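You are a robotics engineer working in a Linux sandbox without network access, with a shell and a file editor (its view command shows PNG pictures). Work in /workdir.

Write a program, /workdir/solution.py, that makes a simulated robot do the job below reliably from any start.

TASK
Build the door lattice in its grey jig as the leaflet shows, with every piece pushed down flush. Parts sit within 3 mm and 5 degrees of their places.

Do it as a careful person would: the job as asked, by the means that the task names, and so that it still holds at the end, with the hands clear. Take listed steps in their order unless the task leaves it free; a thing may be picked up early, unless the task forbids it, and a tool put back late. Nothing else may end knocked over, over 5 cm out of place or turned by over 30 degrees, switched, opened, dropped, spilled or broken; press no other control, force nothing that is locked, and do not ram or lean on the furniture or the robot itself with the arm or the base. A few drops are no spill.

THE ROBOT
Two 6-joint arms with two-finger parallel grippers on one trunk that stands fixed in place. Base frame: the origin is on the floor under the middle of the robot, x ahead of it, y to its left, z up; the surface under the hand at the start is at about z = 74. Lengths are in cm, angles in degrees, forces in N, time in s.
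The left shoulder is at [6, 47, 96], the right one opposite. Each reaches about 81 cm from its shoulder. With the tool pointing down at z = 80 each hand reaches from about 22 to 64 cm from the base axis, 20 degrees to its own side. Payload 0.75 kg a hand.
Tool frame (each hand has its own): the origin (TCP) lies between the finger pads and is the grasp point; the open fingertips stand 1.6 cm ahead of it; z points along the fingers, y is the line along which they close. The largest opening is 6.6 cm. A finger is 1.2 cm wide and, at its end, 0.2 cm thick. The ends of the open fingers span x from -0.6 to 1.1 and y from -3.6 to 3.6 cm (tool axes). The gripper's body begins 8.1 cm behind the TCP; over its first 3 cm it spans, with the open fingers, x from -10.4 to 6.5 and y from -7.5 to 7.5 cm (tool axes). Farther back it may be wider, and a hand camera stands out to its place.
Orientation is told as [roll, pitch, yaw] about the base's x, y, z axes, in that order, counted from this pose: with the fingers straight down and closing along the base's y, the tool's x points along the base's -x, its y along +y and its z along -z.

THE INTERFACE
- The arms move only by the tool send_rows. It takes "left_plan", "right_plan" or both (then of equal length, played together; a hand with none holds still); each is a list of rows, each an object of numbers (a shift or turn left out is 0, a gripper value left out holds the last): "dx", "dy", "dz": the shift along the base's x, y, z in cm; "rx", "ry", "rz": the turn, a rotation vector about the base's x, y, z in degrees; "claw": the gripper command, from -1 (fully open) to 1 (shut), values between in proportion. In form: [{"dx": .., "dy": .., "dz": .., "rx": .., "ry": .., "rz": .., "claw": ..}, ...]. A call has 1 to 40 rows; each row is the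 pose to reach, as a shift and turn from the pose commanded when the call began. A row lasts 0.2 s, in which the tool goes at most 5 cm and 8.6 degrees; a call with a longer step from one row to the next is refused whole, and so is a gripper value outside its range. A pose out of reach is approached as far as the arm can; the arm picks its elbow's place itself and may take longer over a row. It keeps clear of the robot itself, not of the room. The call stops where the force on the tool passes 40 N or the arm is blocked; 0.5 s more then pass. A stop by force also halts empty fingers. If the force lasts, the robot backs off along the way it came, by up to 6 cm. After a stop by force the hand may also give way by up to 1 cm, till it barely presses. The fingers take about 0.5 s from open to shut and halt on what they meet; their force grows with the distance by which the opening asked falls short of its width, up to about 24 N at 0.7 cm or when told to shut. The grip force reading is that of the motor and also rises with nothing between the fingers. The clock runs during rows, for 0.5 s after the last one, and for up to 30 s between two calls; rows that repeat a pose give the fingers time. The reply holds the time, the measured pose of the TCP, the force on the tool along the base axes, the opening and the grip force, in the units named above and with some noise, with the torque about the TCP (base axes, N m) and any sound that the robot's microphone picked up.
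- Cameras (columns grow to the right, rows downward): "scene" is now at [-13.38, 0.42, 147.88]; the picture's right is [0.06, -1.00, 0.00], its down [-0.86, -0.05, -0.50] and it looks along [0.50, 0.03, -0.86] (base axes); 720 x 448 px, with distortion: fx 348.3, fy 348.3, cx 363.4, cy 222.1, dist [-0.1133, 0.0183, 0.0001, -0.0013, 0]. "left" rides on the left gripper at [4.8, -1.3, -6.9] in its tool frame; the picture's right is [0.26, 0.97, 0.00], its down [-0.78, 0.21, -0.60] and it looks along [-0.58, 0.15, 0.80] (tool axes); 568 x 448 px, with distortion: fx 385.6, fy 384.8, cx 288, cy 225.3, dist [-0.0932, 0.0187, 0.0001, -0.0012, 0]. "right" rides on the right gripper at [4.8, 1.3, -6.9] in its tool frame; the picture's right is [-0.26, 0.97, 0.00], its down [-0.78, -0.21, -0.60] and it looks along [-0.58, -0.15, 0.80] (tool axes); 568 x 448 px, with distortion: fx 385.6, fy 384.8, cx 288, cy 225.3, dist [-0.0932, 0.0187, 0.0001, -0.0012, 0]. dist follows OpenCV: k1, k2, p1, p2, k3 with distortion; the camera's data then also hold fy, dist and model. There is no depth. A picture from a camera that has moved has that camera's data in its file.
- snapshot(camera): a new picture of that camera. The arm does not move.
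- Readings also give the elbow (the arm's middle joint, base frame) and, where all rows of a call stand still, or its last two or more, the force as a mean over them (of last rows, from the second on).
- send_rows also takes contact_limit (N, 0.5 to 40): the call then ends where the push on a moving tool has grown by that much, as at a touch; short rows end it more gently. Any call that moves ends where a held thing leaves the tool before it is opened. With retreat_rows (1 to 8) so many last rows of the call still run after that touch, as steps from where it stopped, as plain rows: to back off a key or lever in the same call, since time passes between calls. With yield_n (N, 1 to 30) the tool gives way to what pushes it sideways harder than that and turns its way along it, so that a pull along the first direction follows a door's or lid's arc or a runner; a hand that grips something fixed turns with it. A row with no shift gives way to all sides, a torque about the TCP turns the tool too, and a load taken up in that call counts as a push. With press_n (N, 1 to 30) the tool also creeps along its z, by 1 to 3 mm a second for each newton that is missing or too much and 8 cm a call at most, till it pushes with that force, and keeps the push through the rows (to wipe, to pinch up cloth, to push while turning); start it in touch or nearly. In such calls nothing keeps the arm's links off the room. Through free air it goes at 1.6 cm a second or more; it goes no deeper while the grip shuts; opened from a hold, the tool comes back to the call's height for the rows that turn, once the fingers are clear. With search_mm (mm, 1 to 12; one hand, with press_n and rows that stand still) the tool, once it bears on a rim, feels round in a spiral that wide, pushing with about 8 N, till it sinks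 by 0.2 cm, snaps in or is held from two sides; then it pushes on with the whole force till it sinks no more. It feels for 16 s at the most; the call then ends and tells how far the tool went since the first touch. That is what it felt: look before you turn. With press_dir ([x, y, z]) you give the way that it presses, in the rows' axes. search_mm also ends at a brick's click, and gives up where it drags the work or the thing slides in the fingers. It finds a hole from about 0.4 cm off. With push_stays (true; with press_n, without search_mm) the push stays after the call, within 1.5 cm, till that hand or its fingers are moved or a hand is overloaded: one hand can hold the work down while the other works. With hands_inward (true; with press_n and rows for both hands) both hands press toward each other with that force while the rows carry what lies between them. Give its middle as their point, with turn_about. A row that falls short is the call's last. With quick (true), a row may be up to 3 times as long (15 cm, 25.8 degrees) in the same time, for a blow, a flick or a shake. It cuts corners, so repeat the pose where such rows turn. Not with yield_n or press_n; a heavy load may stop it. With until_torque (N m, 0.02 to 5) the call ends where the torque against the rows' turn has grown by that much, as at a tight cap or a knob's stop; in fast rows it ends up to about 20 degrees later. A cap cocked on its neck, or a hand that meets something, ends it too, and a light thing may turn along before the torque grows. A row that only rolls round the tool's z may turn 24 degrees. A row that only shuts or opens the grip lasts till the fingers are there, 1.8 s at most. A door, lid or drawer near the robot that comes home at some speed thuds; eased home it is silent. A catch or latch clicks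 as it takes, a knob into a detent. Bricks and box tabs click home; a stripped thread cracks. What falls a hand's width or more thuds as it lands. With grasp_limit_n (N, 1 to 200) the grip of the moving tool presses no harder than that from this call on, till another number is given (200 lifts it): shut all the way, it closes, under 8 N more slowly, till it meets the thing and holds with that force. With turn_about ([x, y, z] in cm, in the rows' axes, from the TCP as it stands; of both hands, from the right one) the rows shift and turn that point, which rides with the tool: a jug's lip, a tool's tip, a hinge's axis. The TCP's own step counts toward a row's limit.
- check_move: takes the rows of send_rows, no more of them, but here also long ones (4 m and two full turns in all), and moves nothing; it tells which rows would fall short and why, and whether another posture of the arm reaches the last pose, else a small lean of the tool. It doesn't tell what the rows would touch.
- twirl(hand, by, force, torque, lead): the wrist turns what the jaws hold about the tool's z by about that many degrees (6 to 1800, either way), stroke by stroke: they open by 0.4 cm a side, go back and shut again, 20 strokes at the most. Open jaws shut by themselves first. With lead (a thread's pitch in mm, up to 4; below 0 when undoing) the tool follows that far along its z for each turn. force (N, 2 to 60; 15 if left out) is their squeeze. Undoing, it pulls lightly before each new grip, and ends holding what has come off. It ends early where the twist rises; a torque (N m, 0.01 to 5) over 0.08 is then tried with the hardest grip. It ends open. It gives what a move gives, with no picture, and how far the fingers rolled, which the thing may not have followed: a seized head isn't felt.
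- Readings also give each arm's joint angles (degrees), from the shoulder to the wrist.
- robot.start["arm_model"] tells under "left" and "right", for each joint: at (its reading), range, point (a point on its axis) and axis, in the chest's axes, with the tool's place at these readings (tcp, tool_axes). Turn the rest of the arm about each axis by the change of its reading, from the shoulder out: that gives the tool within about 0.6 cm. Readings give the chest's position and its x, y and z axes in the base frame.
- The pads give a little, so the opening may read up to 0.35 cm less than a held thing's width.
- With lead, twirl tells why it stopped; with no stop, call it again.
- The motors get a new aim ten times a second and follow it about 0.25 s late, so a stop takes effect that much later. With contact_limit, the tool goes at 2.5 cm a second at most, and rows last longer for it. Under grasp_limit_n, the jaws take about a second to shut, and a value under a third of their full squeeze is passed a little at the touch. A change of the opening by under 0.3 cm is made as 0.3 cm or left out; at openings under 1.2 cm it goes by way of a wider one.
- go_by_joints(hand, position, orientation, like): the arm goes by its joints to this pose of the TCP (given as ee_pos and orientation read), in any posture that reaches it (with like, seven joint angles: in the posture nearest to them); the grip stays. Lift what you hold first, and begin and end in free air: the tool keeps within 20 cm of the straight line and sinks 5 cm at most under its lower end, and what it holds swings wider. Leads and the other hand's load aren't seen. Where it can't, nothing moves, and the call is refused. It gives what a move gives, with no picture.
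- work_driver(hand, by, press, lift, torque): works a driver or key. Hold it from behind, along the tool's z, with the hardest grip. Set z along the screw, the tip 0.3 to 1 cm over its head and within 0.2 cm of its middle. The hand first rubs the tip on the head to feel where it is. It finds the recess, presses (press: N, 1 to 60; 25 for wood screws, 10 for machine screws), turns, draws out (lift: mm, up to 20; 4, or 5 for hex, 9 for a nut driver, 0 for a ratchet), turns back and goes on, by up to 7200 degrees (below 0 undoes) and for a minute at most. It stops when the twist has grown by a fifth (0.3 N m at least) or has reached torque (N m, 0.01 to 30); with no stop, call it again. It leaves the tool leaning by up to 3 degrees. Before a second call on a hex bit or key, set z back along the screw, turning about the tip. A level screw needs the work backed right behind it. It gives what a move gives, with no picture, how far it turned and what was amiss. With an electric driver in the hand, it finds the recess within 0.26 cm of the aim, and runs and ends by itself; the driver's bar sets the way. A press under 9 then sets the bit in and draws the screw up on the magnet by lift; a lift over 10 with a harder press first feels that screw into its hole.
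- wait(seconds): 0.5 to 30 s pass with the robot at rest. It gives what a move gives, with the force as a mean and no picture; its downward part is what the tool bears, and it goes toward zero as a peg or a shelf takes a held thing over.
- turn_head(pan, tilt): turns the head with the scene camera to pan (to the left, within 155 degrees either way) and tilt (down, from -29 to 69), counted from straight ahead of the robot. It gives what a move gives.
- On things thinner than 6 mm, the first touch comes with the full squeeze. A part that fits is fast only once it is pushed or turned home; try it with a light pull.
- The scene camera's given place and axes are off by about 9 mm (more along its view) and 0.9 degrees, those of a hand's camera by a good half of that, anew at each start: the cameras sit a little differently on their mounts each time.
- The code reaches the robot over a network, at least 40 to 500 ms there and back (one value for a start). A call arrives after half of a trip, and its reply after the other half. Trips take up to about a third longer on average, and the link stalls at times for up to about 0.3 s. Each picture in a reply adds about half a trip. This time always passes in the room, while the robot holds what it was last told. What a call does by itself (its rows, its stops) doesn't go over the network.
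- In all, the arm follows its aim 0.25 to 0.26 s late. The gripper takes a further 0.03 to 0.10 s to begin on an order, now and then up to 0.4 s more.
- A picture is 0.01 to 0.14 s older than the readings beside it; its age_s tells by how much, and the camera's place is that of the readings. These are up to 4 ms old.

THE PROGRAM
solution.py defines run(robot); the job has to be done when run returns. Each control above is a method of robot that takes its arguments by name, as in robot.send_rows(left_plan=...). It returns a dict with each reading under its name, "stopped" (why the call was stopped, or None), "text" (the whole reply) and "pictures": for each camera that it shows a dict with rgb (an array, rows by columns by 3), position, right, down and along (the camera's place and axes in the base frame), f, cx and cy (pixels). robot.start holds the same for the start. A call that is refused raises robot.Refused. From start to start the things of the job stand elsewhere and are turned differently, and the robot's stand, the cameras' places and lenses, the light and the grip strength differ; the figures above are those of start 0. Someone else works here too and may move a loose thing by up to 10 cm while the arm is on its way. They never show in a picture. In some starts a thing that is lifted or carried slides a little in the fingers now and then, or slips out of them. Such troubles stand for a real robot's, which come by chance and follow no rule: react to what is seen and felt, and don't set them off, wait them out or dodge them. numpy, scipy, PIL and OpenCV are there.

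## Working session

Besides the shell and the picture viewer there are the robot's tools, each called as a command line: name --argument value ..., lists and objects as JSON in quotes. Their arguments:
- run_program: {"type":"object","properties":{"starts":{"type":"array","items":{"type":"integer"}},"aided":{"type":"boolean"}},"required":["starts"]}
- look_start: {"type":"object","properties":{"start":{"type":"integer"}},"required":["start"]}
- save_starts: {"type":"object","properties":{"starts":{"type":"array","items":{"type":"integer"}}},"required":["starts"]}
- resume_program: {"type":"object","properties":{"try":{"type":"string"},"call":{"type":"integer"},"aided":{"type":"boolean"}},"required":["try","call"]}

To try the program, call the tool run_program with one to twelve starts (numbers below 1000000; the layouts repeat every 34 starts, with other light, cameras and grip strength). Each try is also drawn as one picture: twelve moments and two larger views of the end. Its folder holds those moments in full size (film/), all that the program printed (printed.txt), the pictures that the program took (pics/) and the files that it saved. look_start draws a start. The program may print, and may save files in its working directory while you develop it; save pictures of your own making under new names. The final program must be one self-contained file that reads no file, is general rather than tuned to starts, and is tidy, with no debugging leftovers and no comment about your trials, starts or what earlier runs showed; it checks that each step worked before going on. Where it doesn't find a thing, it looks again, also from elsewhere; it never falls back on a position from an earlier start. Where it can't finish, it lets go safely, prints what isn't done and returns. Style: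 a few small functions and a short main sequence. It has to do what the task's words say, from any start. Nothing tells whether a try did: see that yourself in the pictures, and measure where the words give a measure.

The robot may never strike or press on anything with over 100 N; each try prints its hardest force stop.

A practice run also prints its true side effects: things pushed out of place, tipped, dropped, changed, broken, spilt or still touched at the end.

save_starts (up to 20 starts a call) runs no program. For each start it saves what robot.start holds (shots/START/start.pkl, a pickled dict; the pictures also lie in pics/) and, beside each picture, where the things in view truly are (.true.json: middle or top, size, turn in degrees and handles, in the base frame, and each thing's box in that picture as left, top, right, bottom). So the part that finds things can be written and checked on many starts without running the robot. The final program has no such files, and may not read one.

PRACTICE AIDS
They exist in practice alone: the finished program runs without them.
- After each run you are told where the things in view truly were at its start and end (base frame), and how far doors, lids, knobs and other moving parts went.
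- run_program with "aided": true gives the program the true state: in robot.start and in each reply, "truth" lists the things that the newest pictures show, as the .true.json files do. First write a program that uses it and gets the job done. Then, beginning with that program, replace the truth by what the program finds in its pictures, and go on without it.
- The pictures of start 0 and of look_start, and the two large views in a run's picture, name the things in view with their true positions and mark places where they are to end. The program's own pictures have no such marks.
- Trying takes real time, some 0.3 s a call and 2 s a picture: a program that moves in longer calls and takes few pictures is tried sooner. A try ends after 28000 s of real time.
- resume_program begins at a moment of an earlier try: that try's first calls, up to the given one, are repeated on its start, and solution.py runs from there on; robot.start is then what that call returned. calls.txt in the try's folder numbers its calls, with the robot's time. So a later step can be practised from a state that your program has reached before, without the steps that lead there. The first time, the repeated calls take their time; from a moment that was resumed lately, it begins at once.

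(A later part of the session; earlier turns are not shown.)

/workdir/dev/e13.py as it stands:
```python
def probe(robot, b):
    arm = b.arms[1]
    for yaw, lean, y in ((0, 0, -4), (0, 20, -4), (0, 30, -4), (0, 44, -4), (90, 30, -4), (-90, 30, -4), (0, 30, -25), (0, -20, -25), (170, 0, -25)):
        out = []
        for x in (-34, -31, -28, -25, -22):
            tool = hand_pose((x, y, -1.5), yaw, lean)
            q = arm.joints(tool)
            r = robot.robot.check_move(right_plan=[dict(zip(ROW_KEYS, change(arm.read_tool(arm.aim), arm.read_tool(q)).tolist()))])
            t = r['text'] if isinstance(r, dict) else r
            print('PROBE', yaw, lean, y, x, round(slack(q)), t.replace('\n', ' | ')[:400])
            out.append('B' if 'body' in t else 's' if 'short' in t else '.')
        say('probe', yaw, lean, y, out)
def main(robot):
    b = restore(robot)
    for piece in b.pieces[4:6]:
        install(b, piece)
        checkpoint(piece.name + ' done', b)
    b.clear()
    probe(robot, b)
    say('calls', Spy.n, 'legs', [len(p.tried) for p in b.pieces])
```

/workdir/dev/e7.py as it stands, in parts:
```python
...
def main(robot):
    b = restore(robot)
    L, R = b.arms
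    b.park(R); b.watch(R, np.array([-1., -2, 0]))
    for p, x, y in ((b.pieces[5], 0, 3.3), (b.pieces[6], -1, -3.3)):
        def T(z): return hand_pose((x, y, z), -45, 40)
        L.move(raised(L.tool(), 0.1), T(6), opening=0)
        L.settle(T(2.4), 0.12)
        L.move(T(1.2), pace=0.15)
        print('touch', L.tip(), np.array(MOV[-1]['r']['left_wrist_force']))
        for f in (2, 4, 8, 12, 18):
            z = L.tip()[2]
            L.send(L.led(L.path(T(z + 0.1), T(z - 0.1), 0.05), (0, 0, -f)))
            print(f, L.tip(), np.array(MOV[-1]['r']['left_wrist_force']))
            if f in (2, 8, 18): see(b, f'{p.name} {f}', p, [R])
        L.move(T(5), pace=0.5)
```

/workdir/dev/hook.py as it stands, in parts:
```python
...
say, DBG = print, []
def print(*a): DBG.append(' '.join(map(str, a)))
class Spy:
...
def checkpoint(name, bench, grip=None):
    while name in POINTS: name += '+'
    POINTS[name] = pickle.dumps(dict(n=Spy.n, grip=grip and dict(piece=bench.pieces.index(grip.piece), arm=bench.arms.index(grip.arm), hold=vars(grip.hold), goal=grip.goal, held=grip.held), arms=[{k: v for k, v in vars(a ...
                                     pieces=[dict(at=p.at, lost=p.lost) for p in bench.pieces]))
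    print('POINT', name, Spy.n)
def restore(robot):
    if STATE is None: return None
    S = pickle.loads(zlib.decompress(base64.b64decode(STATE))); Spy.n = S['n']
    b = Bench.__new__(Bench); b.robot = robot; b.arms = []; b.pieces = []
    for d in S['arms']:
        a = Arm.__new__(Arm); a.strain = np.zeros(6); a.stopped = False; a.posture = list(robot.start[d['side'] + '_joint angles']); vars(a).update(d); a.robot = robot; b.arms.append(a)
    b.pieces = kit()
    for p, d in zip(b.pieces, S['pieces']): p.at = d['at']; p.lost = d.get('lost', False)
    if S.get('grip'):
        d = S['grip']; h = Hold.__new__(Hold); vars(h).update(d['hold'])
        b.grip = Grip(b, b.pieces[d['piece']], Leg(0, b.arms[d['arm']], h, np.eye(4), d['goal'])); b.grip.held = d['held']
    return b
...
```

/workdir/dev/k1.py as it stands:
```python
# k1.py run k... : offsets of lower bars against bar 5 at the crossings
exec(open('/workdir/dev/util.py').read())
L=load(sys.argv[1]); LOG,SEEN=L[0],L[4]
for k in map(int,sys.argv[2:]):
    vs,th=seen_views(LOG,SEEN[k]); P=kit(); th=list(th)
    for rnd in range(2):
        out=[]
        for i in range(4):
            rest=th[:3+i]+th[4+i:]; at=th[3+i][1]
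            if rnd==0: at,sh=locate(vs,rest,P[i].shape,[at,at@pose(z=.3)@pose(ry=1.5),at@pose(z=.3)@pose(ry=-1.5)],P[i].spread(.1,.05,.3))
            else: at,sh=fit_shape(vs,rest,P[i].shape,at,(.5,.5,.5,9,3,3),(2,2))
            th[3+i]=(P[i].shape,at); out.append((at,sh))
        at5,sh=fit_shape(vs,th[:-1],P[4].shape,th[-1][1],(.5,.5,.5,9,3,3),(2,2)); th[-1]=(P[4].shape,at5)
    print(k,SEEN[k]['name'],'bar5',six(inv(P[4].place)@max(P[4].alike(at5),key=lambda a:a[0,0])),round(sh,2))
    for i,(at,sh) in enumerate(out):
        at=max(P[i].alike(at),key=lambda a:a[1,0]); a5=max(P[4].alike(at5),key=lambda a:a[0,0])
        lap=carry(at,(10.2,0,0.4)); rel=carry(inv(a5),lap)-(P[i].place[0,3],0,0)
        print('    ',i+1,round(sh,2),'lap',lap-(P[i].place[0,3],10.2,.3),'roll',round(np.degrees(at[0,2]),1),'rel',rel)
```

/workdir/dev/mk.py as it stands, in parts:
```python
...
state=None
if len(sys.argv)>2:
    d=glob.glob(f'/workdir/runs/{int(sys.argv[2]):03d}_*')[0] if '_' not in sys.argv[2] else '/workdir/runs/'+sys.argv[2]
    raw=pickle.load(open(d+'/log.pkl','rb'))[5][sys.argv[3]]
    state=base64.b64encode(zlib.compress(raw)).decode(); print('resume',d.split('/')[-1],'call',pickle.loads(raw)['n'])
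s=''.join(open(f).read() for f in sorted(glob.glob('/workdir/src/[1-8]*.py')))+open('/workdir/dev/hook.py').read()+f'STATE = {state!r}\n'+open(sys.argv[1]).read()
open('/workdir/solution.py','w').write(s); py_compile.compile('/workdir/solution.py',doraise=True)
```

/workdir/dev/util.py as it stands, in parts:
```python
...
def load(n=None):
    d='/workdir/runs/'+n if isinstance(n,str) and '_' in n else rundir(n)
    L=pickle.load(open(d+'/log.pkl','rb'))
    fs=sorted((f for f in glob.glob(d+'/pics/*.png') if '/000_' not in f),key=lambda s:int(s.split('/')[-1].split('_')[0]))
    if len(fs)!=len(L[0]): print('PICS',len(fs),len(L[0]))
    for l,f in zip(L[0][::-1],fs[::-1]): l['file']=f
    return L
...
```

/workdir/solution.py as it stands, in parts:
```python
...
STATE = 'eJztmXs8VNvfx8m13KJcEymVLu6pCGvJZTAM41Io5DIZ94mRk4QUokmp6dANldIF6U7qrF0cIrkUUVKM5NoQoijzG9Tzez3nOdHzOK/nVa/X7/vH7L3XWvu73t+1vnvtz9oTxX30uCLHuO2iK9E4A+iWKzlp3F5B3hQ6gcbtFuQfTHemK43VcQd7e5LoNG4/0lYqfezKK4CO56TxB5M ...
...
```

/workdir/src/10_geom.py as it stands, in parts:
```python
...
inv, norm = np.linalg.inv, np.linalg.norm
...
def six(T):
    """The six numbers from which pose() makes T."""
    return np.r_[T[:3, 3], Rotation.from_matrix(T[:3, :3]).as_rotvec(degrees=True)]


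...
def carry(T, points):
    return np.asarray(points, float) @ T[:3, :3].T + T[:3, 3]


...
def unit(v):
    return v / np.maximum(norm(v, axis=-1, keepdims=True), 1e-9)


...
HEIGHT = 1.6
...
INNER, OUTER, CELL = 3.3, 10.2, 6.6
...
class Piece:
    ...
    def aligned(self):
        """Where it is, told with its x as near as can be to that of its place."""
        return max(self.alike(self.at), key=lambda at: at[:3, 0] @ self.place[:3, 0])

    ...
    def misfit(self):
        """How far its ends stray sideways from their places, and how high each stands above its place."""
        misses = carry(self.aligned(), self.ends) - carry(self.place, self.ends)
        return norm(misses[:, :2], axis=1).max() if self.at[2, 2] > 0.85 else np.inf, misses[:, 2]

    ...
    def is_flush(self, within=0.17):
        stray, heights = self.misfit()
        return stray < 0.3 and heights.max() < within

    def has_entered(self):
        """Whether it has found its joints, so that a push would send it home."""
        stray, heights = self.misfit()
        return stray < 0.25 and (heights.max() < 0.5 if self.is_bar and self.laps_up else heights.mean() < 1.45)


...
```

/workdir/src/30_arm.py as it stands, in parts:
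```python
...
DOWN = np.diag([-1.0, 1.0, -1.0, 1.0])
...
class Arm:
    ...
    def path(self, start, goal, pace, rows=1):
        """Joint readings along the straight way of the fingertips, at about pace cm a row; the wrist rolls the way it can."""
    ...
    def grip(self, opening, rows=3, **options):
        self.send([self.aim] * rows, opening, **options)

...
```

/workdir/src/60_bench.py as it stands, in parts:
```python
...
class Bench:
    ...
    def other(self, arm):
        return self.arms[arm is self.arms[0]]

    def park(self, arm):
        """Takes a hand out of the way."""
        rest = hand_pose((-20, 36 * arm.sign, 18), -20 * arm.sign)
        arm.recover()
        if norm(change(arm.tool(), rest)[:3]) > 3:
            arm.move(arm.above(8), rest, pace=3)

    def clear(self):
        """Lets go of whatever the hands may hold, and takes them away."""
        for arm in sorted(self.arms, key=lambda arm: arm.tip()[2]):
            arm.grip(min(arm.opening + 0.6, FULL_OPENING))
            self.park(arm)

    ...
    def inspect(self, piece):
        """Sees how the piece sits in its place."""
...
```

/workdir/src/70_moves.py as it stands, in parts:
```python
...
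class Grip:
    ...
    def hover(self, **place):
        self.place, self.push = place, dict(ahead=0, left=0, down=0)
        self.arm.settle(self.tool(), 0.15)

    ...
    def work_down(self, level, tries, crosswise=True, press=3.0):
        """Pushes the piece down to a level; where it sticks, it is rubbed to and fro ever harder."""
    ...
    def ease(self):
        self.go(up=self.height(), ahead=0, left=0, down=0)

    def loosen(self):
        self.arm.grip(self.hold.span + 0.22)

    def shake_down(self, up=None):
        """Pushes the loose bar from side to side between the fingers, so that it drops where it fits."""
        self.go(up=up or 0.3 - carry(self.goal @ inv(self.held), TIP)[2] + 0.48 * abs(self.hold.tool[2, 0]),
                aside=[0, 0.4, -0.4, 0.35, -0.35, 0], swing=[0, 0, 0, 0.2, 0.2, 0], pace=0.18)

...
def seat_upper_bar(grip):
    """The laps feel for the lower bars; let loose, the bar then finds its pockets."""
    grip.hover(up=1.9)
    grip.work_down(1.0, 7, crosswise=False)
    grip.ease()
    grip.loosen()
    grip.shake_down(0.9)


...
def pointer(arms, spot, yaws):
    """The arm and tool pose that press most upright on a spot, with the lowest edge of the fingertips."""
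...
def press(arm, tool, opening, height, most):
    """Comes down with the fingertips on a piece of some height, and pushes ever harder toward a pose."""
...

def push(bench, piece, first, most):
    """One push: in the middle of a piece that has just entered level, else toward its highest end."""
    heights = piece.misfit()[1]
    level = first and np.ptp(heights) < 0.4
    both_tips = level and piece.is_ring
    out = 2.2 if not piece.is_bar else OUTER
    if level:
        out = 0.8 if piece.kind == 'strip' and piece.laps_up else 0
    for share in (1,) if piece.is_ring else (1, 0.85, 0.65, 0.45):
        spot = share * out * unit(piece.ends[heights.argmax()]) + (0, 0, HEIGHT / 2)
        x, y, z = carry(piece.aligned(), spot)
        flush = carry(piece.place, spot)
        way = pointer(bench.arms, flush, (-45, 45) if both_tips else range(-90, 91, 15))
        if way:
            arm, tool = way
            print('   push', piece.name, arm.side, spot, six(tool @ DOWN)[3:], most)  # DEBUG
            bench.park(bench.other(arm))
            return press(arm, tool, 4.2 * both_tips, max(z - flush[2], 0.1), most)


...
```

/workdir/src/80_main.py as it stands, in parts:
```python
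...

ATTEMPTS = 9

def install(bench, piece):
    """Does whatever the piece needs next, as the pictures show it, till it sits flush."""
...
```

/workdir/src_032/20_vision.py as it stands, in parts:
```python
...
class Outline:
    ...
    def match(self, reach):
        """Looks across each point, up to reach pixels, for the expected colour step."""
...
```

```bash
cd /workdir; python3 dev/k1.py 032_start0 28 30 32; python3 dev/k1.py 032_start1 20 23;  python3 dev/k1.py 032_start7 21 22 25; python3 dev/k1.py 032_start3 25 29; python3 dev/k1.py 032_start4 26 29 31
```

```text
28 bar 5 bar5 [ 0.03  0.03  0.74 -2.31 -0.16 -0.08] 0.92
     1 0.98 lap [-0.01  0.01 -0.01] roll 0.2 rel [-0.04  0.01 -0.38]
     2 1.0 lap [-0.03 -0.03 -0.01] roll -1.3 rel [-0.07 -0.04 -0.36]
     3 1.0 lap [ 0.03  0.04 -0.03] roll 1.5 rel [-0.01  0.02 -0.36]
     4 0.97 lap [ 0.01  0.02 -0.04] roll 3.2 rel [-0.02 -0.02 -0.35]
30 bar 5 bar5 [ 0.04  0.    0.77  0.63 -0.88 -0.  ] 0.93
     1 0.63 lap [-0.13  0.    0.79] roll -3.6 rel [-0.16  0.    0.27]
     2 0.98 lap [-0.03  0.01  0.08] roll -3.6 rel [-0.07 -0.   -0.34]
     3 0.99 lap [ 0.06  0.03 -0.05] roll 2.9 rel [ 0.01  0.03 -0.36]
     4 0.97 lap [0.03 0.   0.48] roll 6.7 rel [-0.   -0.    0.27]
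32 bar 5 bar5 [ 0.04 -0.01  0.75  1.37 -0.44 -0.04] 0.92
     1 0.68 lap [-0.12 -0.01  0.7 ] roll -1.9 rel [-0.16  0.02  0.27]
     2 1.0 lap [0.03 0.01 0.02] roll -3.5 rel [-0.02  0.02 -0.36]
     3 1.0 lap [ 0.04  0.03 -0.04] roll 4.3 rel [-0.01  0.03 -0.36]
     4 0.97 lap [ 0.02 -0.01  0.56] roll 6.0 rel [-0.02  0.01  0.28]
20 bar 5 bar5 [ 0.03  0.17  1.19 -1.15  0.55 -0.94] 0.86
     1 0.96 lap [ 0.02  0.02 -0.01] roll 0.5 rel [ 0.    0.03 -0.7 ]
     2 0.99 lap [-0.01  0.02 -0.  ] roll -0.4 rel [-0.03 -0.09 -0.77]
     3 0.98 lap [ 0.02  0.   -0.03] roll -0.9 rel [ 0.   -0.21 -0.86]
     4 0.97 lap [-0.01  0.01 -0.02] roll 2.8 rel [-0.02 -0.31 -0.92]
23 bar 5 bar5 [ 0.04  0.19  1.17  0.32  0.49 -0.86] 0.88
     1 0.9 lap [ 0.44 -0.23 -0.24] roll 0.3 rel [ 0.42 -0.26 -0.92]
     2 0.99 lap [-0.02  0.03 -0.01] roll -0.2 rel [-0.06 -0.11 -0.75]
     3 0.7 lap [-0.06 -0.07  0.08] roll 4.6 rel [-0.08 -0.31 -0.72]
     4 0.97 lap [-0.    0.01 -0.03] roll 2.9 rel [-0.03 -0.33 -0.88]
21 bar 5 bar5 [-0.05  0.05  0.78 -1.92  0.12 -0.18] 0.91
     1 0.98 lap [ 0.01  0.01 -0.03] roll 0.4 rel [ 0.06  0.   -0.39]
     2 0.99 lap [0.06 0.05 0.01] roll -3.2 rel [ 0.11  0.02 -0.36]
     3 1.0 lap [-0.02 -0.01 -0.01] roll 0.4 rel [ 0.03 -0.06 -0.4 ]
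     4 0.96 lap [-0.04  0.08  0.02] roll 3.0 rel [ 0.01  0.   -0.38]
22 bar 5 bar5 [-0.07  0.01  0.75  2.29  0.02 -0.12] 0.91
     1 0.97 lap [ 0.01  0.02 -0.02] roll 0.4 rel [ 0.08  0.01 -0.37]
     2 0.99 lap [0.05 0.04 0.  ] roll -2.1 rel [ 0.12  0.03 -0.35]
     3 0.98 lap [ 0.   -0.   -0.03] roll -2.0 rel [ 0.08 -0.03 -0.38]
     4 0.96 lap [-0.01  0.06  0.01] roll 2.6 rel [ 0.06  0.01 -0.34]
25 bar 5 bar5 [-0.05 -0.01  0.71  1.48  0.36 -0.13] 0.9
     1 0.73 lap [-0.17  0.01  0.53] roll -0.9 rel [-0.13  0.05  0.28]
     2 0.98 lap [-0.01  0.02  0.01] roll -4.2 rel [ 0.04  0.03 -0.28]
     3 0.94 lap [ 0.02  0.02 -0.01] roll -1.3 rel [ 0.07  0.01 -0.34]
     4 0.96 lap [0.03 0.02 0.66] roll 8.3 rel [0.07 0.01 0.29]
25 bar 5 bar5 [-0.07  0.02  0.76  4.58 -0.11  0.05] 0.9
     1 0.96 lap [-0.07  0.1   0.02] roll 0.4 rel [ 0.    0.04 -0.37]
     2 0.99 lap [0.   0.05 0.03] roll -2.9 rel [ 0.07 -0.01 -0.34]
     3 0.99 lap [-0.   -0.03  0.01] roll 1.5 rel [ 0.06 -0.08 -0.35]
     4 0.97 lap [-0.01  0.09  0.01] roll 3.4 rel [ 0.06  0.05 -0.34]
29 bar 5 bar5 [-0.05 -0.02  0.49  2.46 -0.04 -0.02] 0.92
     1 0.77 lap [-0.15 -0.    0.48] roll 0.3 rel [-0.1   0.04  0.38]
     2 0.99 lap [ 0.01  0.02 -0.01] roll -0.3 rel [ 0.06  0.04 -0.1 ]
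     3 0.92 lap [ 0.03 -0.   -0.02] roll -1.9 rel [ 0.08  0.01 -0.1 ]
     4 0.96 lap [ 0.  -0.   0.4] roll 6.4 rel [0.05 0.03 0.32]
26 bar 5 bar5 [ 0.01  0.03  0.84  1.39  1.14 -0.26] 0.89
     1 0.99 lap [-0.    0.01 -0.04] roll -0.3 rel [-0.    0.01 -0.27]
     2 0.98 lap [ 0.04  0.01 -0.01] roll -5.9 rel [ 0.04 -0.01 -0.38]
     3 0.98 lap [ 0.03  0.01 -0.03] roll -2.4 rel [ 0.03 -0.05 -0.53]
     4 0.94 lap [-0.05  0.07 -0.  ] roll 2.7 rel [-0.05 -0.01 -0.64]
29 bar 5 bar5 [ 0.02 -0.03  0.68  2.96 -1.2  -0.01] 0.93
     1 0.58 lap [-0.08 -0.05  0.74] roll -5.2 rel [-0.09  0.    0.25]
     2 0.98 lap [-0.04  0.02  0.03] roll -6.1 rel [-0.07  0.03 -0.32]
     3 0.99 lap [ 0.02  0.01 -0.  ] roll -0.3 rel [-0.01  0.03 -0.22]
     4 0.97 lap [ 0.01 -0.    0.35] roll 6.1 rel [-0.01  0.04  0.28]
31 bar 5 bar5 [ 0.   -0.03  0.7   3.26 -1.47  0.03] 0.94
     1 0.61 lap [-0.08 -0.07  0.81] roll -5.1 rel [-0.08 -0.02  0.25]
     2 0.98 lap [-0.06  0.01  0.08] roll -6.3 rel [-0.07  0.03 -0.31]
     3 0.99 lap [0. 0. 0.] roll -1.2 rel [-0.    0.02 -0.21]
     4 0.97 lap [-0.01 -0.02  0.32] roll 5.4 rel [-0.01  0.02  0.28]
```

```bash
cd /workdir; cat > dev/k2.py <<'EOF'
import re,sys,glob,os
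for d in sorted(glob.glob('/workdir/runs/'+sys.argv[1]+'*')):
    f=d+'/dbg.txt' if os.path.exists(d+'/dbg.txt') else d+'/printed.txt'
    cur=None; out=''
    for l in open(f):
        m=re.match(r'(bar|strip|ring) (\d) (left|right) (\(.*\))',l)
        if m:
            if cur: print(out)
            cur=re.match(sys.argv[2],l) and m.group(1)+' '+m.group(2); out=f'{d[-6:]} {cur} {m.group(3)[0]} {m.group(4)}:'; went=False; continue
        if not cur: continue
        if l.startswith('      go'):
            went=True
            if 'swing' in l: out+=' S'
            elif 'along=[' in l or 'down=0' not in l and 'down' in l and ' 3.0' not in l and not out.endswith(l.split()[-1]): out+=' '+l.split()[-1]
        elif l.startswith('   push'): out+=' P'+l.split('[')[1].split()[0]
        elif l.startswith('    measure') and went:
            v=[float(x) for x in l.split('[')[1].split(']')[0].split()]; w=[float(x) for x in l.split('[')[2].split(']')[0].split()]
            if w[2]<2.4: out+=f' [{v[1]:.2f} {w[2]+.1:.2f} {(w[5]+45)%90-45:.1f}]' if 'P' not in out else f'={w[2]+.1:.2f}'
    if cur: print(out)
EOF
python3 dev/k2.py 032 'bar [5-8]' | awk '{k=$1 $3; c[k]++; if (c[k]<=3) print}' | cut -c1-230
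```

```text
start0 bar 5 l (0, 0, 180, 20, 1.2): 1.43 1.37 1.37 1.36 1.36 1.35 1.36 1.35 1.34 S [0.07 1.26 -0.1] P0.=0.75 P10.2=0.94 P-10.2=0.77 P10.2=0.84 P-10.2=0.76 P10.2=0.79 P-10.2=0.75 P10.2=0.75
start0 bar 5 l (1.5, 0.0, 180, 20, 1.2): 1.72 1.62 1.51 1.46 1.44 1.45 1.2 1.01 0.94 S [0.02 0.76 -0.1] P0.=0.72 P-10.2=0.77 P10.2=0.72
start0 bar 5 l (1.5, 0.0, 180, 20, 1.2): 1.58 1.32 1.07 0.99 S [0.05 0.73 0.0] P0.=0.70 P10.2=0.84 P-10.2=0.70 P10.2=0.76 P-10.2=0.69 P10.2=0.82 P-10.2=0.70 P10.2=0.87 P-10.2=0.73
start1 bar 5 l (0, 0, 180, 20, 1.2): 1.56 1.41 1.4 1.38 1.38 1.33 1.33 1.34 1.34 1.33 1.33 S [0.17 1.20 -1.0]
start1 bar 5 l (0, 0, 180, 20, 1.2): 1.47 1.36 1.35 1.34 1.33 1.32 1.31 1.31 1.28 1.3 S [0.19 1.17 -0.9]
start1 bar 5 l (1.5, 0.0, 180, 20, 1.2): 1.46 1.26 1.27 1.26 1.27 1.25 1.24 1.23 1.21 1.21 S [0.16 1.17 -0.9]
start3 bar 5 l (0, 0, 180, 20, 1.2): 1.55 1.1 1.09 1.08 1.08 1.06 1.06 1.06 S [0.15 0.97 -0.0] P0.=0.77 P10.2=0.40 P-10.2=0.55 P10.2=0.52 P-10.2=0.49
start3 bar 5 l (1.5, 0.0, 180, 20, 1.2): 1.46 1.1 0.69 S [-0.03 0.50 -0.0] P0.=0.09
start3 bar 6 l (6.7, 0.0, 180, 20, 0.6): 1.52 1.17 0.97 S [0.04 0.81 0.5] P0.=0.01
start3 bar 7 l (0, 0, 0, 10, 0.6):
start3 bar 7 r (5.2, 0.0, 180, 10, 0.6): 1.81 1.75 1.74 1.74 1.69 1.58 1.54 1.44 1.33 1.33 S [-0.01 1.19 -0.1]
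start3 bar 7 r (1.5, 0.0, 180, 20, 0.6): 1.48 1.15 0.84 S [-0.02 0.80 -0.5] P0.=0.01
start3 bar 8 l (0, 0, 180, 10, 1.2):
start3 bar 8 r (0, 0, 0, 10, 1.2): 1.45 1.3 1.22 1.23 1.22 1.17 1.16 1.0 0.99 0.99 S [-0.10 1.01 -0.1] P0.=0.02
start4 bar 5 l (0, 0, 180, 20, 1.2): 1.87 2.39 1.43 1.31 1.31 1.3 1.31 1.3 1.29 S [0.05 1.24 -0.3] P0.=0.84 P-10.2=0.75 P10.2=1.04 P-10.2=0.68 P10.2=0.91 P-10.2=0.70 P10.2=0.74 P10.2=0.75 P-10.2=0.68
start4 bar 5 l (1.5, 0.0, 180, 20, 1.2): 1.68 1.11 0.81 S [-0.02 0.69 -0.2] P0.=0.64 P10.2=0.71 P-10.2=0.65 P10.2=0.69 P-10.2=0.64 P10.2=0.63
start4 bar 5 l (1.5, 0.0, 180, 20, 1.2): 1.74 1.15 0.74 S [0.01 0.62 -0.1] P0.=0.13
start4 bar 6 l (8.0, 0.0, 180, 20, 0.6): 1.81 2.01 1.75 1.6 1.57 1.47 1.42 1.41 1.27 1.26 1.18 S [0.02 1.74 -1.0]
start4 bar 6 l (8.0, 0.0, 180, 20, 0.6): 1.98 1.57 1.2 0.95 S [0.04 1.03 -0.2] P0.=0.00
start4 bar 7 l (0, 0, 180, 10, 0.6):
start4 bar 7 r (5.2, 0.0, 180, 10, 0.6): 1.56 1.54 1.17 1.18 1.16 1.15 1.01 1.0 0.94 S [0.04 0.83 0.0] P0.=0.02
start4 bar 8 l (0, 0, 180, 10, 1.2):
start4 bar 8 r (0, 0, 0, 10, 1.2):
start4 bar 8 r (0, 0, 0, 10, 1.2): 1.56 1.19 1.04 1.0 S [-0.08 0.98 0.1] P0.=0.01
start7 bar 5 l (0, 0, 0, 20, 1.2): 1.48 1.43 1.37 1.38 1.37 1.34 0.96 S [0.05 0.78 -0.2] P0.=0.75 P-10.2=0.95 P10.2=0.75 P-10.2=0.71 P-10.2=0.74 P10.2=0.76
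start7 bar 5 l (1.5, 0.0, 180, 20, 1.2): 1.72 1.54 1.23 1.03 0.87 0.88 S [0.02 0.69 -0.2] P0.=0.47 P-10.2=0.64 P10.2=0.47 P-10.2=0.64 P10.2=0.47 P-10.2=0.64 P10.2=0.48 P-10.2=0.66 P10.2=0.42
start7 bar 5 l (1.5, 0.0, 180, 20, 1.2): 1.5 1.35 1.13 0.96 S [-0.02 0.44 -0.1] P-10.2=0.60 P10.2=0.47 P-10.2=0.53 P-10.2=0.57 P10.2=0.47 P-10.2=0.62 P10.2=0.46 P-10.2=0.60 P10.2=0.40
```

```bash
cd /workdir; python3 - <<'EOF'
import pickle,numpy as np
for r in ('032_start3','032_start7','033_start0'):
    M=pickle.load(open(f'runs/{r}/log.pkl','rb'))[1]
    f=np.array([[np.linalg.norm(m['r'][k+'_wrist_force']) for k in ('left','right')] for m in M if 'left_wrist_force' in m['r']])
    print(r,np.sort(f[:,0])[-8:].round(),np.sort(f[:,1])[-8:].round())
def sub(f,a,b):
    s=open(f).read(); assert a in s,(f,a); open(f,'w').write(s.replace(a,b,1))
m='src/70_moves.py'
s=open(m).read()
i=s.index('def push(bench'); 
s=s[:i]+'''def push(bench, piece, spot, most):
    """One push on a spot of the piece's top, or as near to it as a hand can reach."""
    both_tips = piece.is_ring and not spot.any()
    for share in (1,) if piece.is_ring else (1, 0.92, 0.85, 0.65, 0.45):
        top = share * spot + (0, 0, HEIGHT / 2)
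        flush = carry(piece.place, top)
        way = pointer(bench.arms, flush, (-45, 45) if both_tips else range(-90, 91, 15))
        if way:
            arm, tool = way
            print('   push', piece.name, arm.side, top, six(tool @ DOWN)[3:], most)  # DEBUG
            bench.park(bench.other(arm))
            return press(arm, tool, 4.2 * both_tips, max(carry(piece.aligned(), top)[2] - flush[2], 0.1), most)


def push_spots(piece):
    """Where to push next, as the piece then sits: first in the middle, then where it is highest or sticks."""
    def highest(out):
        return out * unit(piece.ends[piece.misfit()[1].argmax()])

    if np.ptp(piece.misfit()[1]) < 0.4:
        yield highest(0.8 if piece.kind == 'strip' and piece.laps_up else 0)
    if piece.is_bar and not piece.laps_up:
        for _ in range(2):
            joint = highest(OUTER)
            yield from (joint, -joint, 0 * joint)
            for _ in range(4):
                yield highest(INNER)
    else:
        for _ in range(5):
            yield highest(OUTER if piece.is_bar else 2.2)


def push_home(bench, piece):
    """Pushes, ever harder, and looks in turn; gives False if the piece does not give way."""
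    for turn, spot in enumerate(push_spots(piece)):
        push(bench, piece, spot, min(26 + 2 * turn, 31))
        bench.inspect(piece)
        if piece.lost or piece.is_flush() or not piece.has_entered():
            return True
    return False
'''
s=s.replace('''    """The laps feel for the lower bars; let loose, the bar then finds its pockets."""
    grip.hover(up=1.9)
    grip.work_down(1.0, 7, crosswise=False)
    grip.ease()
    grip.loosen()
    grip.shake_down(0.9)
''','''    """The laps feel for those of the lower bars."""
    grip.hover(up=1.9)
    grip.work_down(1.0, 8)
    grip.ease()
''')
open(m,'w').write(s)
sub('dev/mk.py','''if len(sys.argv)>2:
    d=glob.glob(f'/workdir/runs/{int(sys.argv[2]):03d}_*')[0] if '_' not in sys.argv[2] else '/workdir/runs/'+sys.argv[2]
    raw=pickle.load(open(d+'/log.pkl','rb'))[5][sys.argv[3]]
    state=base64.b64encode(zlib.compress(raw)).decode(); print('resume',d.split('/')[-1],'call',pickle.loads(raw)['n'])''','''for run,point in zip(sys.argv[2::2],sys.argv[3::2]):
    L=pickle.load(open('/workdir/runs/'+run+'/log.pkl','rb')); raw=L[5][point]; n=pickle.loads(raw)['n']
    r=[m for m in L[1] if m['n']<=n][-1]['r']
    state=(state or [])+[(r['left_ee_pos']+r['right_ee_pos'],base64.b64encode(zlib.compress(raw)).decode())]; print('resume',run,'call',n)''')
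sub('dev/hook.py',"S = pickle.loads(zlib.decompress(base64.b64decode(STATE)));","S = pickle.loads(zlib.decompress(base64.b64decode(min(STATE, key=lambda s: norm(np.r_[robot.start['left_ee_pos'], robot.start['right_ee_pos']] - s[0]))[1])));")
sub('dev/e13.py','''    for piece in b.pieces[4:6]:
        install(b, piece)
        checkpoint(piece.name + ' done', b)
    b.clear()
    probe(robot, b)
''','''    first = Spy.n == 300
    try:
        for piece in b.pieces[4:8]:
            install(b, piece)
            checkpoint(piece.name + ' done', b)
    except Trouble as t: say(t)
    b.clear()
    if first: probe(robot, b)
''')
sub('src/80_main.py','ATTEMPTS = 9','ATTEMPTS = 9')
EOF
python3 dev/mk.py dev/e13.py 032_start0 'bar 4 done' 032_start1 'bar 4 done' 032_start7 'bar 4 done'
```

```text
032_start3 [25. 25. 25. 28. 28. 28. 31. 31.] [20. 20. 21. 21. 22. 22. 24. 24.]
032_start7 [26. 26. 27. 27. 27. 27. 28. 29.] [18. 19. 19. 19. 20. 20. 21. 22.]
033_start0 [26. 27. 27. 27. 27. 27. 27. 28.] [11. 11. 11. 11. 12. 12. 12. 12.]
resume 032_start0 call 300
resume 032_start1 call 283
resume 032_start7 call 245
```

resume_program --try "032_start0" --call 300

```text
start 0: the program ran to its end; ended at 1546 s after 479 calls; force stops 0; side effects: none; picture: runs/034_start0/film.png
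truly, at the start (base frame, cm): 
truly, at the end (base frame, cm): 
probe 0 0 -4 ['B', '.', '.', '.', '.']
probe 0 20 -4 ['B', 'B', '.', '.', '.']
probe 0 30 -4 ['B', 'B', 'B', '.', '.']
probe 0 44 -4 ['B', 'B', 'B', 'B', '.']
probe 90 30 -4 ['B', 'B', '.', '.', '.']
probe -90 30 -4 ['B', 'B', '.', '.', '.']
probe 0 30 -25 ['B', 'B', 'B', '.', '.']
probe 0 -20 -25 ['.', '.', '.', '.', '.']
probe 170 0 -25 ['.', '.', '.', '.', '.']
calls 734 legs [0, 0, 0, 0, 2, 1, 2, 3, 0, 0, 0, 0, 0, 0, 0, 0, 0, 0, 0, 0]
```

resume_program --try "032_start1" --call 283

```text
start 1: the program ran to its end; ended at 2172 s after 674 calls; force stops 0; side effects: none; picture: runs/035_start1/film.png
truly, at the start (base frame, cm): 
truly, at the end (base frame, cm): 
bar 5 does not go in
calls 957 legs [0, 0, 0, 0, 6, 0, 0, 0, 0, 0, 0, 0, 0, 0, 0, 0, 0, 0, 0, 0]
```

resume_program --try "032_start7" --call 245

```text
start 7: the program ran to its end; ended at 1116 s after 333 calls; force stops 0; side effects: none; picture: runs/036_start7/film.png
truly, at the start (base frame, cm): 
truly, at the end (base frame, cm): 
calls 578 legs [0, 0, 0, 0, 1, 1, 2, 2, 0, 0, 0, 0, 0, 0, 0, 0, 0, 0, 0, 0]
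```

```bash
cd /workdir; sed -i 's/elif l.startswith(.    measure.) and went:/elif l.startswith("    measure") and went:/' dev/k2.py; for r in 034 035 036; do python3 dev/k2.py $r 'bar [5-8]' | cut -c1-330; done; grep -m2 "PROBE.*body" runs/034_start0/dbg.txt | cut -c1-300
```

```text
start0 bar 5 l (0, 0, 0, 180, 20): 1.43 1.41 1.4 1.41 1.4 1.4 1.39 1.37 1.37 1.36 1.32 [-0.01 1.29 -0.2] P0.=1.22 P10.2=1.67
start0 bar 5 l (0, 6.7, 0.0, 180, 10): 1.53 1.2 1.15 1.11 1.01 0.99 [0.04 1.16 0.1] P0.=1.05 P-10.2=1.21 P10.2=1.36 P0.=0.51 P3.3=0.32 P-3.3=0.19 P3.3=0.12
start0 bar 6 l (0, 6.7, 0.0, 180, 20): 1.49 1.0 0.67 [0.01 0.29 0.1] P-10.2=0.08
start0 bar 7 l (0, 0, 0, 180, 10):
start0 bar 7 r (0, 5.2, 0.0, 180, 10): 1.5 1.26 1.01 0.78 [-0.03 0.81 0.2] P0.=0.01
start0 bar 8 l (0, 0, 0, 180, 10):
start0 bar 8 r (0, 0, 0, 0, 10):
start0 bar 8 r (0, 0, 0, 180, 10): 1.51 1.32 1.04 0.78 [-0.03 0.75 0.1] P0.=0.00
start1 bar 5 l (0, 0, 0, 180, 20): 1.48 1.44 1.43 1.42 1.41 1.41 1.4 1.4 1.39 1.38 1.36 [0.12 1.29 -0.4] P0.=0.94 P-10.2=0.85 P10.2=0.81 P0.=0.78 P3.3=0.70 P-3.3=0.71 P-3.3=0.70 P-3.3=0.70 P-10.2=0.70 P10.2=0.70 P0.=0.70 P-3.3=0.70 P3.3=0.70 P3.3=0.70 P3.3=0.69
start1 bar 5 l (0, 8.0, 0.0, 180, 20): 1.26 1.1 1.08 1.07 1.02 0.96 [-0.21 0.95 -1.0]
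start1 bar 5 l (0, 8.0, 0.0, 180, 10): 1.18 1.01 0.99 [-0.15 0.93 -0.7]
start1 bar 5 l (0, 6.7, 0.0, 180, 10): 1.45 1.11 1.06 1.04 1.03 1.04 1.02 1.01 1.0 [-0.03 1.07 -0.2] P10.2=1.05
start1 bar 5 l (0, 5.2, 0.0, 180, 20): 1.21 1.06 1.04 1.0 [-0.01 1.11 -0.5] P-10.2=0.83 P10.2=0.75 P0.=0.63 P3.3=0.64 P3.3=0.63 P3.3=0.62 P3.3=0.61 P10.2=0.61 P-10.2=0.61 P0.=0.60 P3.3=0.60 P3.3=0.61 P3.3=0.60 P3.3=0.60
start1 bar 5 l (0, 6.7, 0.0, 180, 20): 1.17 0.87 [-0.17 0.60 -0.0]
start7 bar 5 l (0, 0, 0, 0, 20): 1.58 1.25 1.21 1.17 1.17 1.16 1.14 1.15 1.14 1.14 [0.10 1.06 -0.4] P0.=0.78 P10.2=0.97 P-10.2=0.74 P0.=0.68 P-3.3=0.40 P3.3=0.27 P-3.3=0.07
start7 bar 6 l (0, 6.7, 0.0, 180, 20): 1.61 1.5 1.46 1.44 1.13 1.14 0.59 [0.04 0.61 -0.2] P6.63=0.00
start7 bar 7 l (0, 0, 0, 180, 10):
start7 bar 7 r (0, 5.2, 0.0, 180, 10): 1.44 1.17 0.95 [-0.01 1.01 -0.1] P10.2=0.01
start7 bar 8 l (0, 0, 0, 0, 10):
start7 bar 8 r (0, 0, 0, 0, 10): 1.55 1.35 1.15 0.98 [-0.07 0.94 -0.1] P0.=-0.02
PROBE 0 0 -4 -34 17 right hand would fall short: row 1 (row 1: the arm would meet the robot's body; short by 2.0 cm and 1.0 degrees; no clear posture reaches the last pose from here; it does with the tool turned by [-11.0, 10.0, -1.0] degrees about the base axes)
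PROBE 0 20 -4 -34 14 right hand would fall short: row 1 (row 1: the arm would meet the robot's body; short by 5.5 cm and 4.0 degrees; no clear posture reaches the last pose from here; it does with the tool turned by [-1.0, 30.0, 0.0] degrees about the base axes)
```

```bash
cd /workdir; grep -v "look\|settle\|  go " runs/035_start1/dbg.txt | awk '/push/{p=$5 $6} /press/{q=q" "$2":"$NF} /measure|sight/{m=$0; sub(/.*\] \[/,"[",m)} /#/{print $2,p,q,m; p="";q=""}' | head -19 | cut -c1-170; python3 dev/k1.py 035_start1 3 5 7 10 17
```

```text
0   [-0.49 31.61 -1.01  0.11  0.01 -0.01]
1   [ -0.23  10.03   3.1    0.89  -0.44 179.99]
2   [  0.02  10.32   1.19   0.46   0.7  179.57]
3 [0.0.  2:1.25] 9:1.24] 16:1.16] 26:0.96] 26:0.94] [  0.01  10.28   0.84   0.88 -18.68 178.43]
4 [-10.20.  2:1.09] 9:1.05] 16:0.82] 28:0.77] 28:0.71] [ -0.    10.2    0.75  -1.23 -30.74 177.06]
5 [10.2-0.  2:0.96] 9:0.75] [ 0.01 10.18  0.71 18.76 -0.24 -0.06]
6 [0.0.  2:0.96] 9:0.94] 16:] 31:0.83] 31:0.82] [-0.   10.23  0.68 19.85 -0.36 -0.14]
7 [3.30.  2:0.97] 9:0.89] 16:0.85] 31:] 31:] [-0.01 10.24  0.6  19.22  0.05 -0.09]
8 [-3.30.  2:0.76] 9:0.74] 16:] 31:0.67] 31:0.67] [-0.01 10.26  0.61 20.31  0.01 -0.07]
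9 [-3.30.  2:0.81] 9:0.78] 16:0.75] 31:0.71] 31:0.66] [-0.01 10.26  0.6  20.31 -0.   -0.09]
10 [-3.30.  2:0.81] 9:0.76] 16:0.78] 31:0.68] 31:0.68] [-0.01 10.26  0.6  20.49 -0.01 -0.07]
11 [-10.20.  2:] 9:0.77] 16:0.73] 31:0.69] 31:0.66] [-0.01 10.24  0.6  19.44 -0.02 -0.06]
12 [10.2-0.  2:0.63] 9:0.51] [-0.02 10.26  0.6  20.57 -0.01 -0.08]
13 [0.0.  2:0.79] 9:0.78] 16:0.76] 31:0.73] 31:0.72] [-0.01 10.25  0.6  20.52 -0.01 -0.06]
14 [-3.30.  2:0.86] 9:0.74] 16:] 31:0.67] 31:0.68] [-0.02 10.25  0.6  20.59 -0.01 -0.05]
15 [3.30.  2:] 9:] 16:0.75] 31:0.68] 31:0.68] [-0.02 10.25  0.6  20.67 -0.01 -0.05]
16 [3.30.  2:] 9:0.74] 16:0.71] 31:0.67] 31:0.69] [-0.02 10.25  0.6  20.63 -0.01 -0.05]
17 [3.30.  2:] 9:0.77] 16:] 31:0.71] 31:0.71] [-0.   10.23  0.59 19.41 -0.01 -0.07]
18   [ 0.01 10.21  0.57 19.58 -0.06 -0.05]
PICS 91 90
3 bar 5 bar5 [ 0.01  0.09  0.95 12.52  0.57 -0.62] 0.91
     1 0.97 lap [ 0.05  0.01 -0.02] roll 0.5 rel [ 0.04 -0.08 -0.45]
     2 0.99 lap [ 0.02  0.01 -0.02] roll -0.6 rel [ 0.01 -0.16 -0.51]
     3 0.98 lap [-0.01  0.02 -0.02] roll 1.6 rel [-0.02 -0.24 -0.57]
     4 0.96 lap [-0.03  0.05 -0.01] roll 2.8 rel [-0.04 -0.28 -0.62]
5 bar 5 bar5 [ 0.   -0.01  0.82 19.84 -0.23 -0.04] 0.89
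     1 0.9 lap [ 0.22 -0.13 -0.12] roll 0.0 rel [ 0.22 -0.29 -0.51]
     2 0.98 lap [-0.01  0.03  0.  ] roll -0.7 rel [-0.01 -0.11 -0.42]
     3 0.99 lap [ 0.02  0.02 -0.03] roll -0.7 rel [ 0.02 -0.13 -0.42]
     4 0.96 lap [-0.03 -0.04  0.06] roll 3.3 rel [-0.04 -0.16 -0.29]
7 bar 5 bar5 [-0.01  0.06  0.71 20.44  0.06 -0.07] 0.89
     1 0.98 lap [ 0.03  0.01 -0.03] roll 0.5 rel [ 0.04 -0.15 -0.3 ]
     2 0.99 lap [ 0.01  0.02 -0.01] roll -0.5 rel [ 0.03 -0.15 -0.29]
     3 0.98 lap [-0.03  0.02 -0.01] roll 1.6 rel [-0.01 -0.15 -0.29]
     4 0.97 lap [-0.05  0.01 -0.  ] roll 2.8 rel [-0.04 -0.17 -0.28]
10 bar 5 bar5 [-0.01  0.06  0.7  20.85 -0.   -0.07] 0.89
     1 0.96 lap [ 0.05 -0.01 -0.04] roll 0.4 rel [ 0.07 -0.18 -0.3 ]
     2 0.99 lap [ 0.02  0.02 -0.02] roll -0.4 rel [ 0.04 -0.15 -0.28]
     3 0.99 lap [-0.01  0.01 -0.02] roll 1.5 rel [ 0.   -0.16 -0.29]
     4 0.96 lap [-0.05  0.01 -0.01] roll 2.8 rel [-0.04 -0.17 -0.27]
17 bar 5 bar5 [-0.01  0.05  0.7  20.98  0.01 -0.05] 0.9
     1 0.92 lap [ 0.09 -0.03 -0.07] roll 0.3 rel [ 0.11 -0.19 -0.31]
     2 0.99 lap [ 0.    0.01 -0.01] roll -0.6 rel [ 0.02 -0.15 -0.27]
     3 0.99 lap [-0.02  0.   -0.01] roll 1.6 rel [-0.01 -0.16 -0.27]
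     4 0.96 lap [-0.06  0.01 -0.  ] roll 2.8 rel [-0.04 -0.16 -0.26]
```

```bash
cd /workdir; sed -n '1,40p' runs/035_start1/dbg.txt | sed 's/along=\[[^]]*\] aside=\[[^]]*\]//' | cut -c1-150
```

```text
bar 5 left (0, 0, 0, 180, 20) [ 0.  10.2 -0.1] 2.2
    look left 0.91 [ 0.05  0.07 -0.04  0.03  0.06  0.09]
    measure bar 5 0.96 [ 0.01 -0.01 -0.01  0.11  0.01 -0.01] [-0.49 31.61 -1.01  0.11  0.01 -0.01]
      # 0 call 287
      settle [ 0.09 -0.01  0.06]
      gripped 1.09 [-0.02  0.01 -0.05  0.2   0.33 -0.08]
POINT bar 5 held 293
    look right 0.91 [ 0.05  0.09 -0.04  0.05 -0.11  0.06]
    look left 0.98 [ 0.01  0.07 -0.03  0.15  0.    0.02]
    sight bar 5 0.91 [-0.02 -0.02 -0.14 -0.24  0.41 -0.01] [ -0.23  10.03   3.1    0.89  -0.44 179.99]
      # 1 call 299
      settle [-0.02  0.21 -0.17]
      settle [ 0.03 -0.04  0.08]
      go up=1.83 down=3.0 -> [ 0.13 -0.11  1.48 -0.25 -0.11  0.01] 1.48
      go up=1.33 down=3.0 -> [-0.02 -0.09  1.44 -0.1   0.21 -0.05] 1.44
      go up=1.29 down=3.0 -> [-0.04 -0.07  1.43 -0.27  0.09  0.01] 1.43
      go  ahead=[ 1. -1.  0.  0.  0.] left=[ 0.  0.  1. -1.  0.] -> [-0.02 -0.07  1.42 -0.09  0.1   0.14] 1.42
      go up=1.27 down=3.0 -> [-0.02 -0.06  1.41 -0.09  0.11  0.04] 1.41
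      go  ahead=[ 1.5 -1.5  0.   0.   0. ] left=[ 0.   0.   1.5 -1.5  0. ] -> [-0.03 -0.06  1.41 -0.09  0.1   0.14] 1.41
      go up=1.26 down=3.0 -> [-0.03 -0.05  1.4  -0.09  0.11  0.04] 1.4
      go  ahead=[ 2. -2.  0.  0.  0.] left=[ 0.  0.  2. -2.  0.] -> [-0.02 -0.08  1.4  -0.1   0.21 -0.04] 1.4
      go up=1.25 down=3.0 -> [-0.04 -0.07  1.4  -0.09  0.21 -0.15] 1.4
      go  ahead=[ 2.2 -2.2  0.   0.   0. ] left=[ 0.   0.   2.2 -2.2  0. ] -> [ 0.01 -0.1   1.39 -0.26 -0.02  0.11] 1.39
      go up=1.24 down=3.0 -> [-0.08 -0.02  1.39 -0.1   0.2   0.04] 1.39
      go  ahead=[ 2.2 -2.2  0.   0.   0. ] left=[ 0.   0.   2.2 -2.2  0. ] -> [-0.05 -0.05  1.38 -0.17 -0.01  0.06] 1.38
      go up=1.23 down=3.0 -> [-0.04 -0.04  1.38 -0.17 -0.01  0.06] 1.38
      go  ahead=[ 2.2 -2.2  0.   0.   0. ] left=[ 0.   0.   2.2 -2.2  0. ] -> [ 0.03 -0.1   1.36 -0.19  0.21 -0.1 ] 1.36
      go up=1.36 ahead=0 left=0 down=0 -> [ 0.04 -0.05  1.39 -0.09  0.11 -0.05] 1.39
    look left 0.92 [-0.01  0.09 -0.04  0.01  0.13  0.08]
    look right 0.85 [ 0.04  0.08 -0.04  0.05 -0.1   0.  ]
    measure bar 5 0.86 [  0.02   0.12   1.29   0.46   0.7  179.57] [  0.02  10.32   1.19   0.46   0.7  179.57]
      # 2 call 324
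   push bar 5 left [0.  0.  0.8] [ -5.24 -19.54 -29.69] 26
      settle [ 0.02 -0.08  0.06]
      press 2 [ 0.01 -0.12  1.25]
      press 9 [ 0.05 -0.13  1.24]
      press 16 [ 0.02 -0.25  1.16]
      press 26 [-0.   -0.22  0.96]
      press 26 [ 0.02 -0.21  0.94]
    look left 0.94 [ 0.01  0.09 -0.07  0.    0.05  0.04]
```

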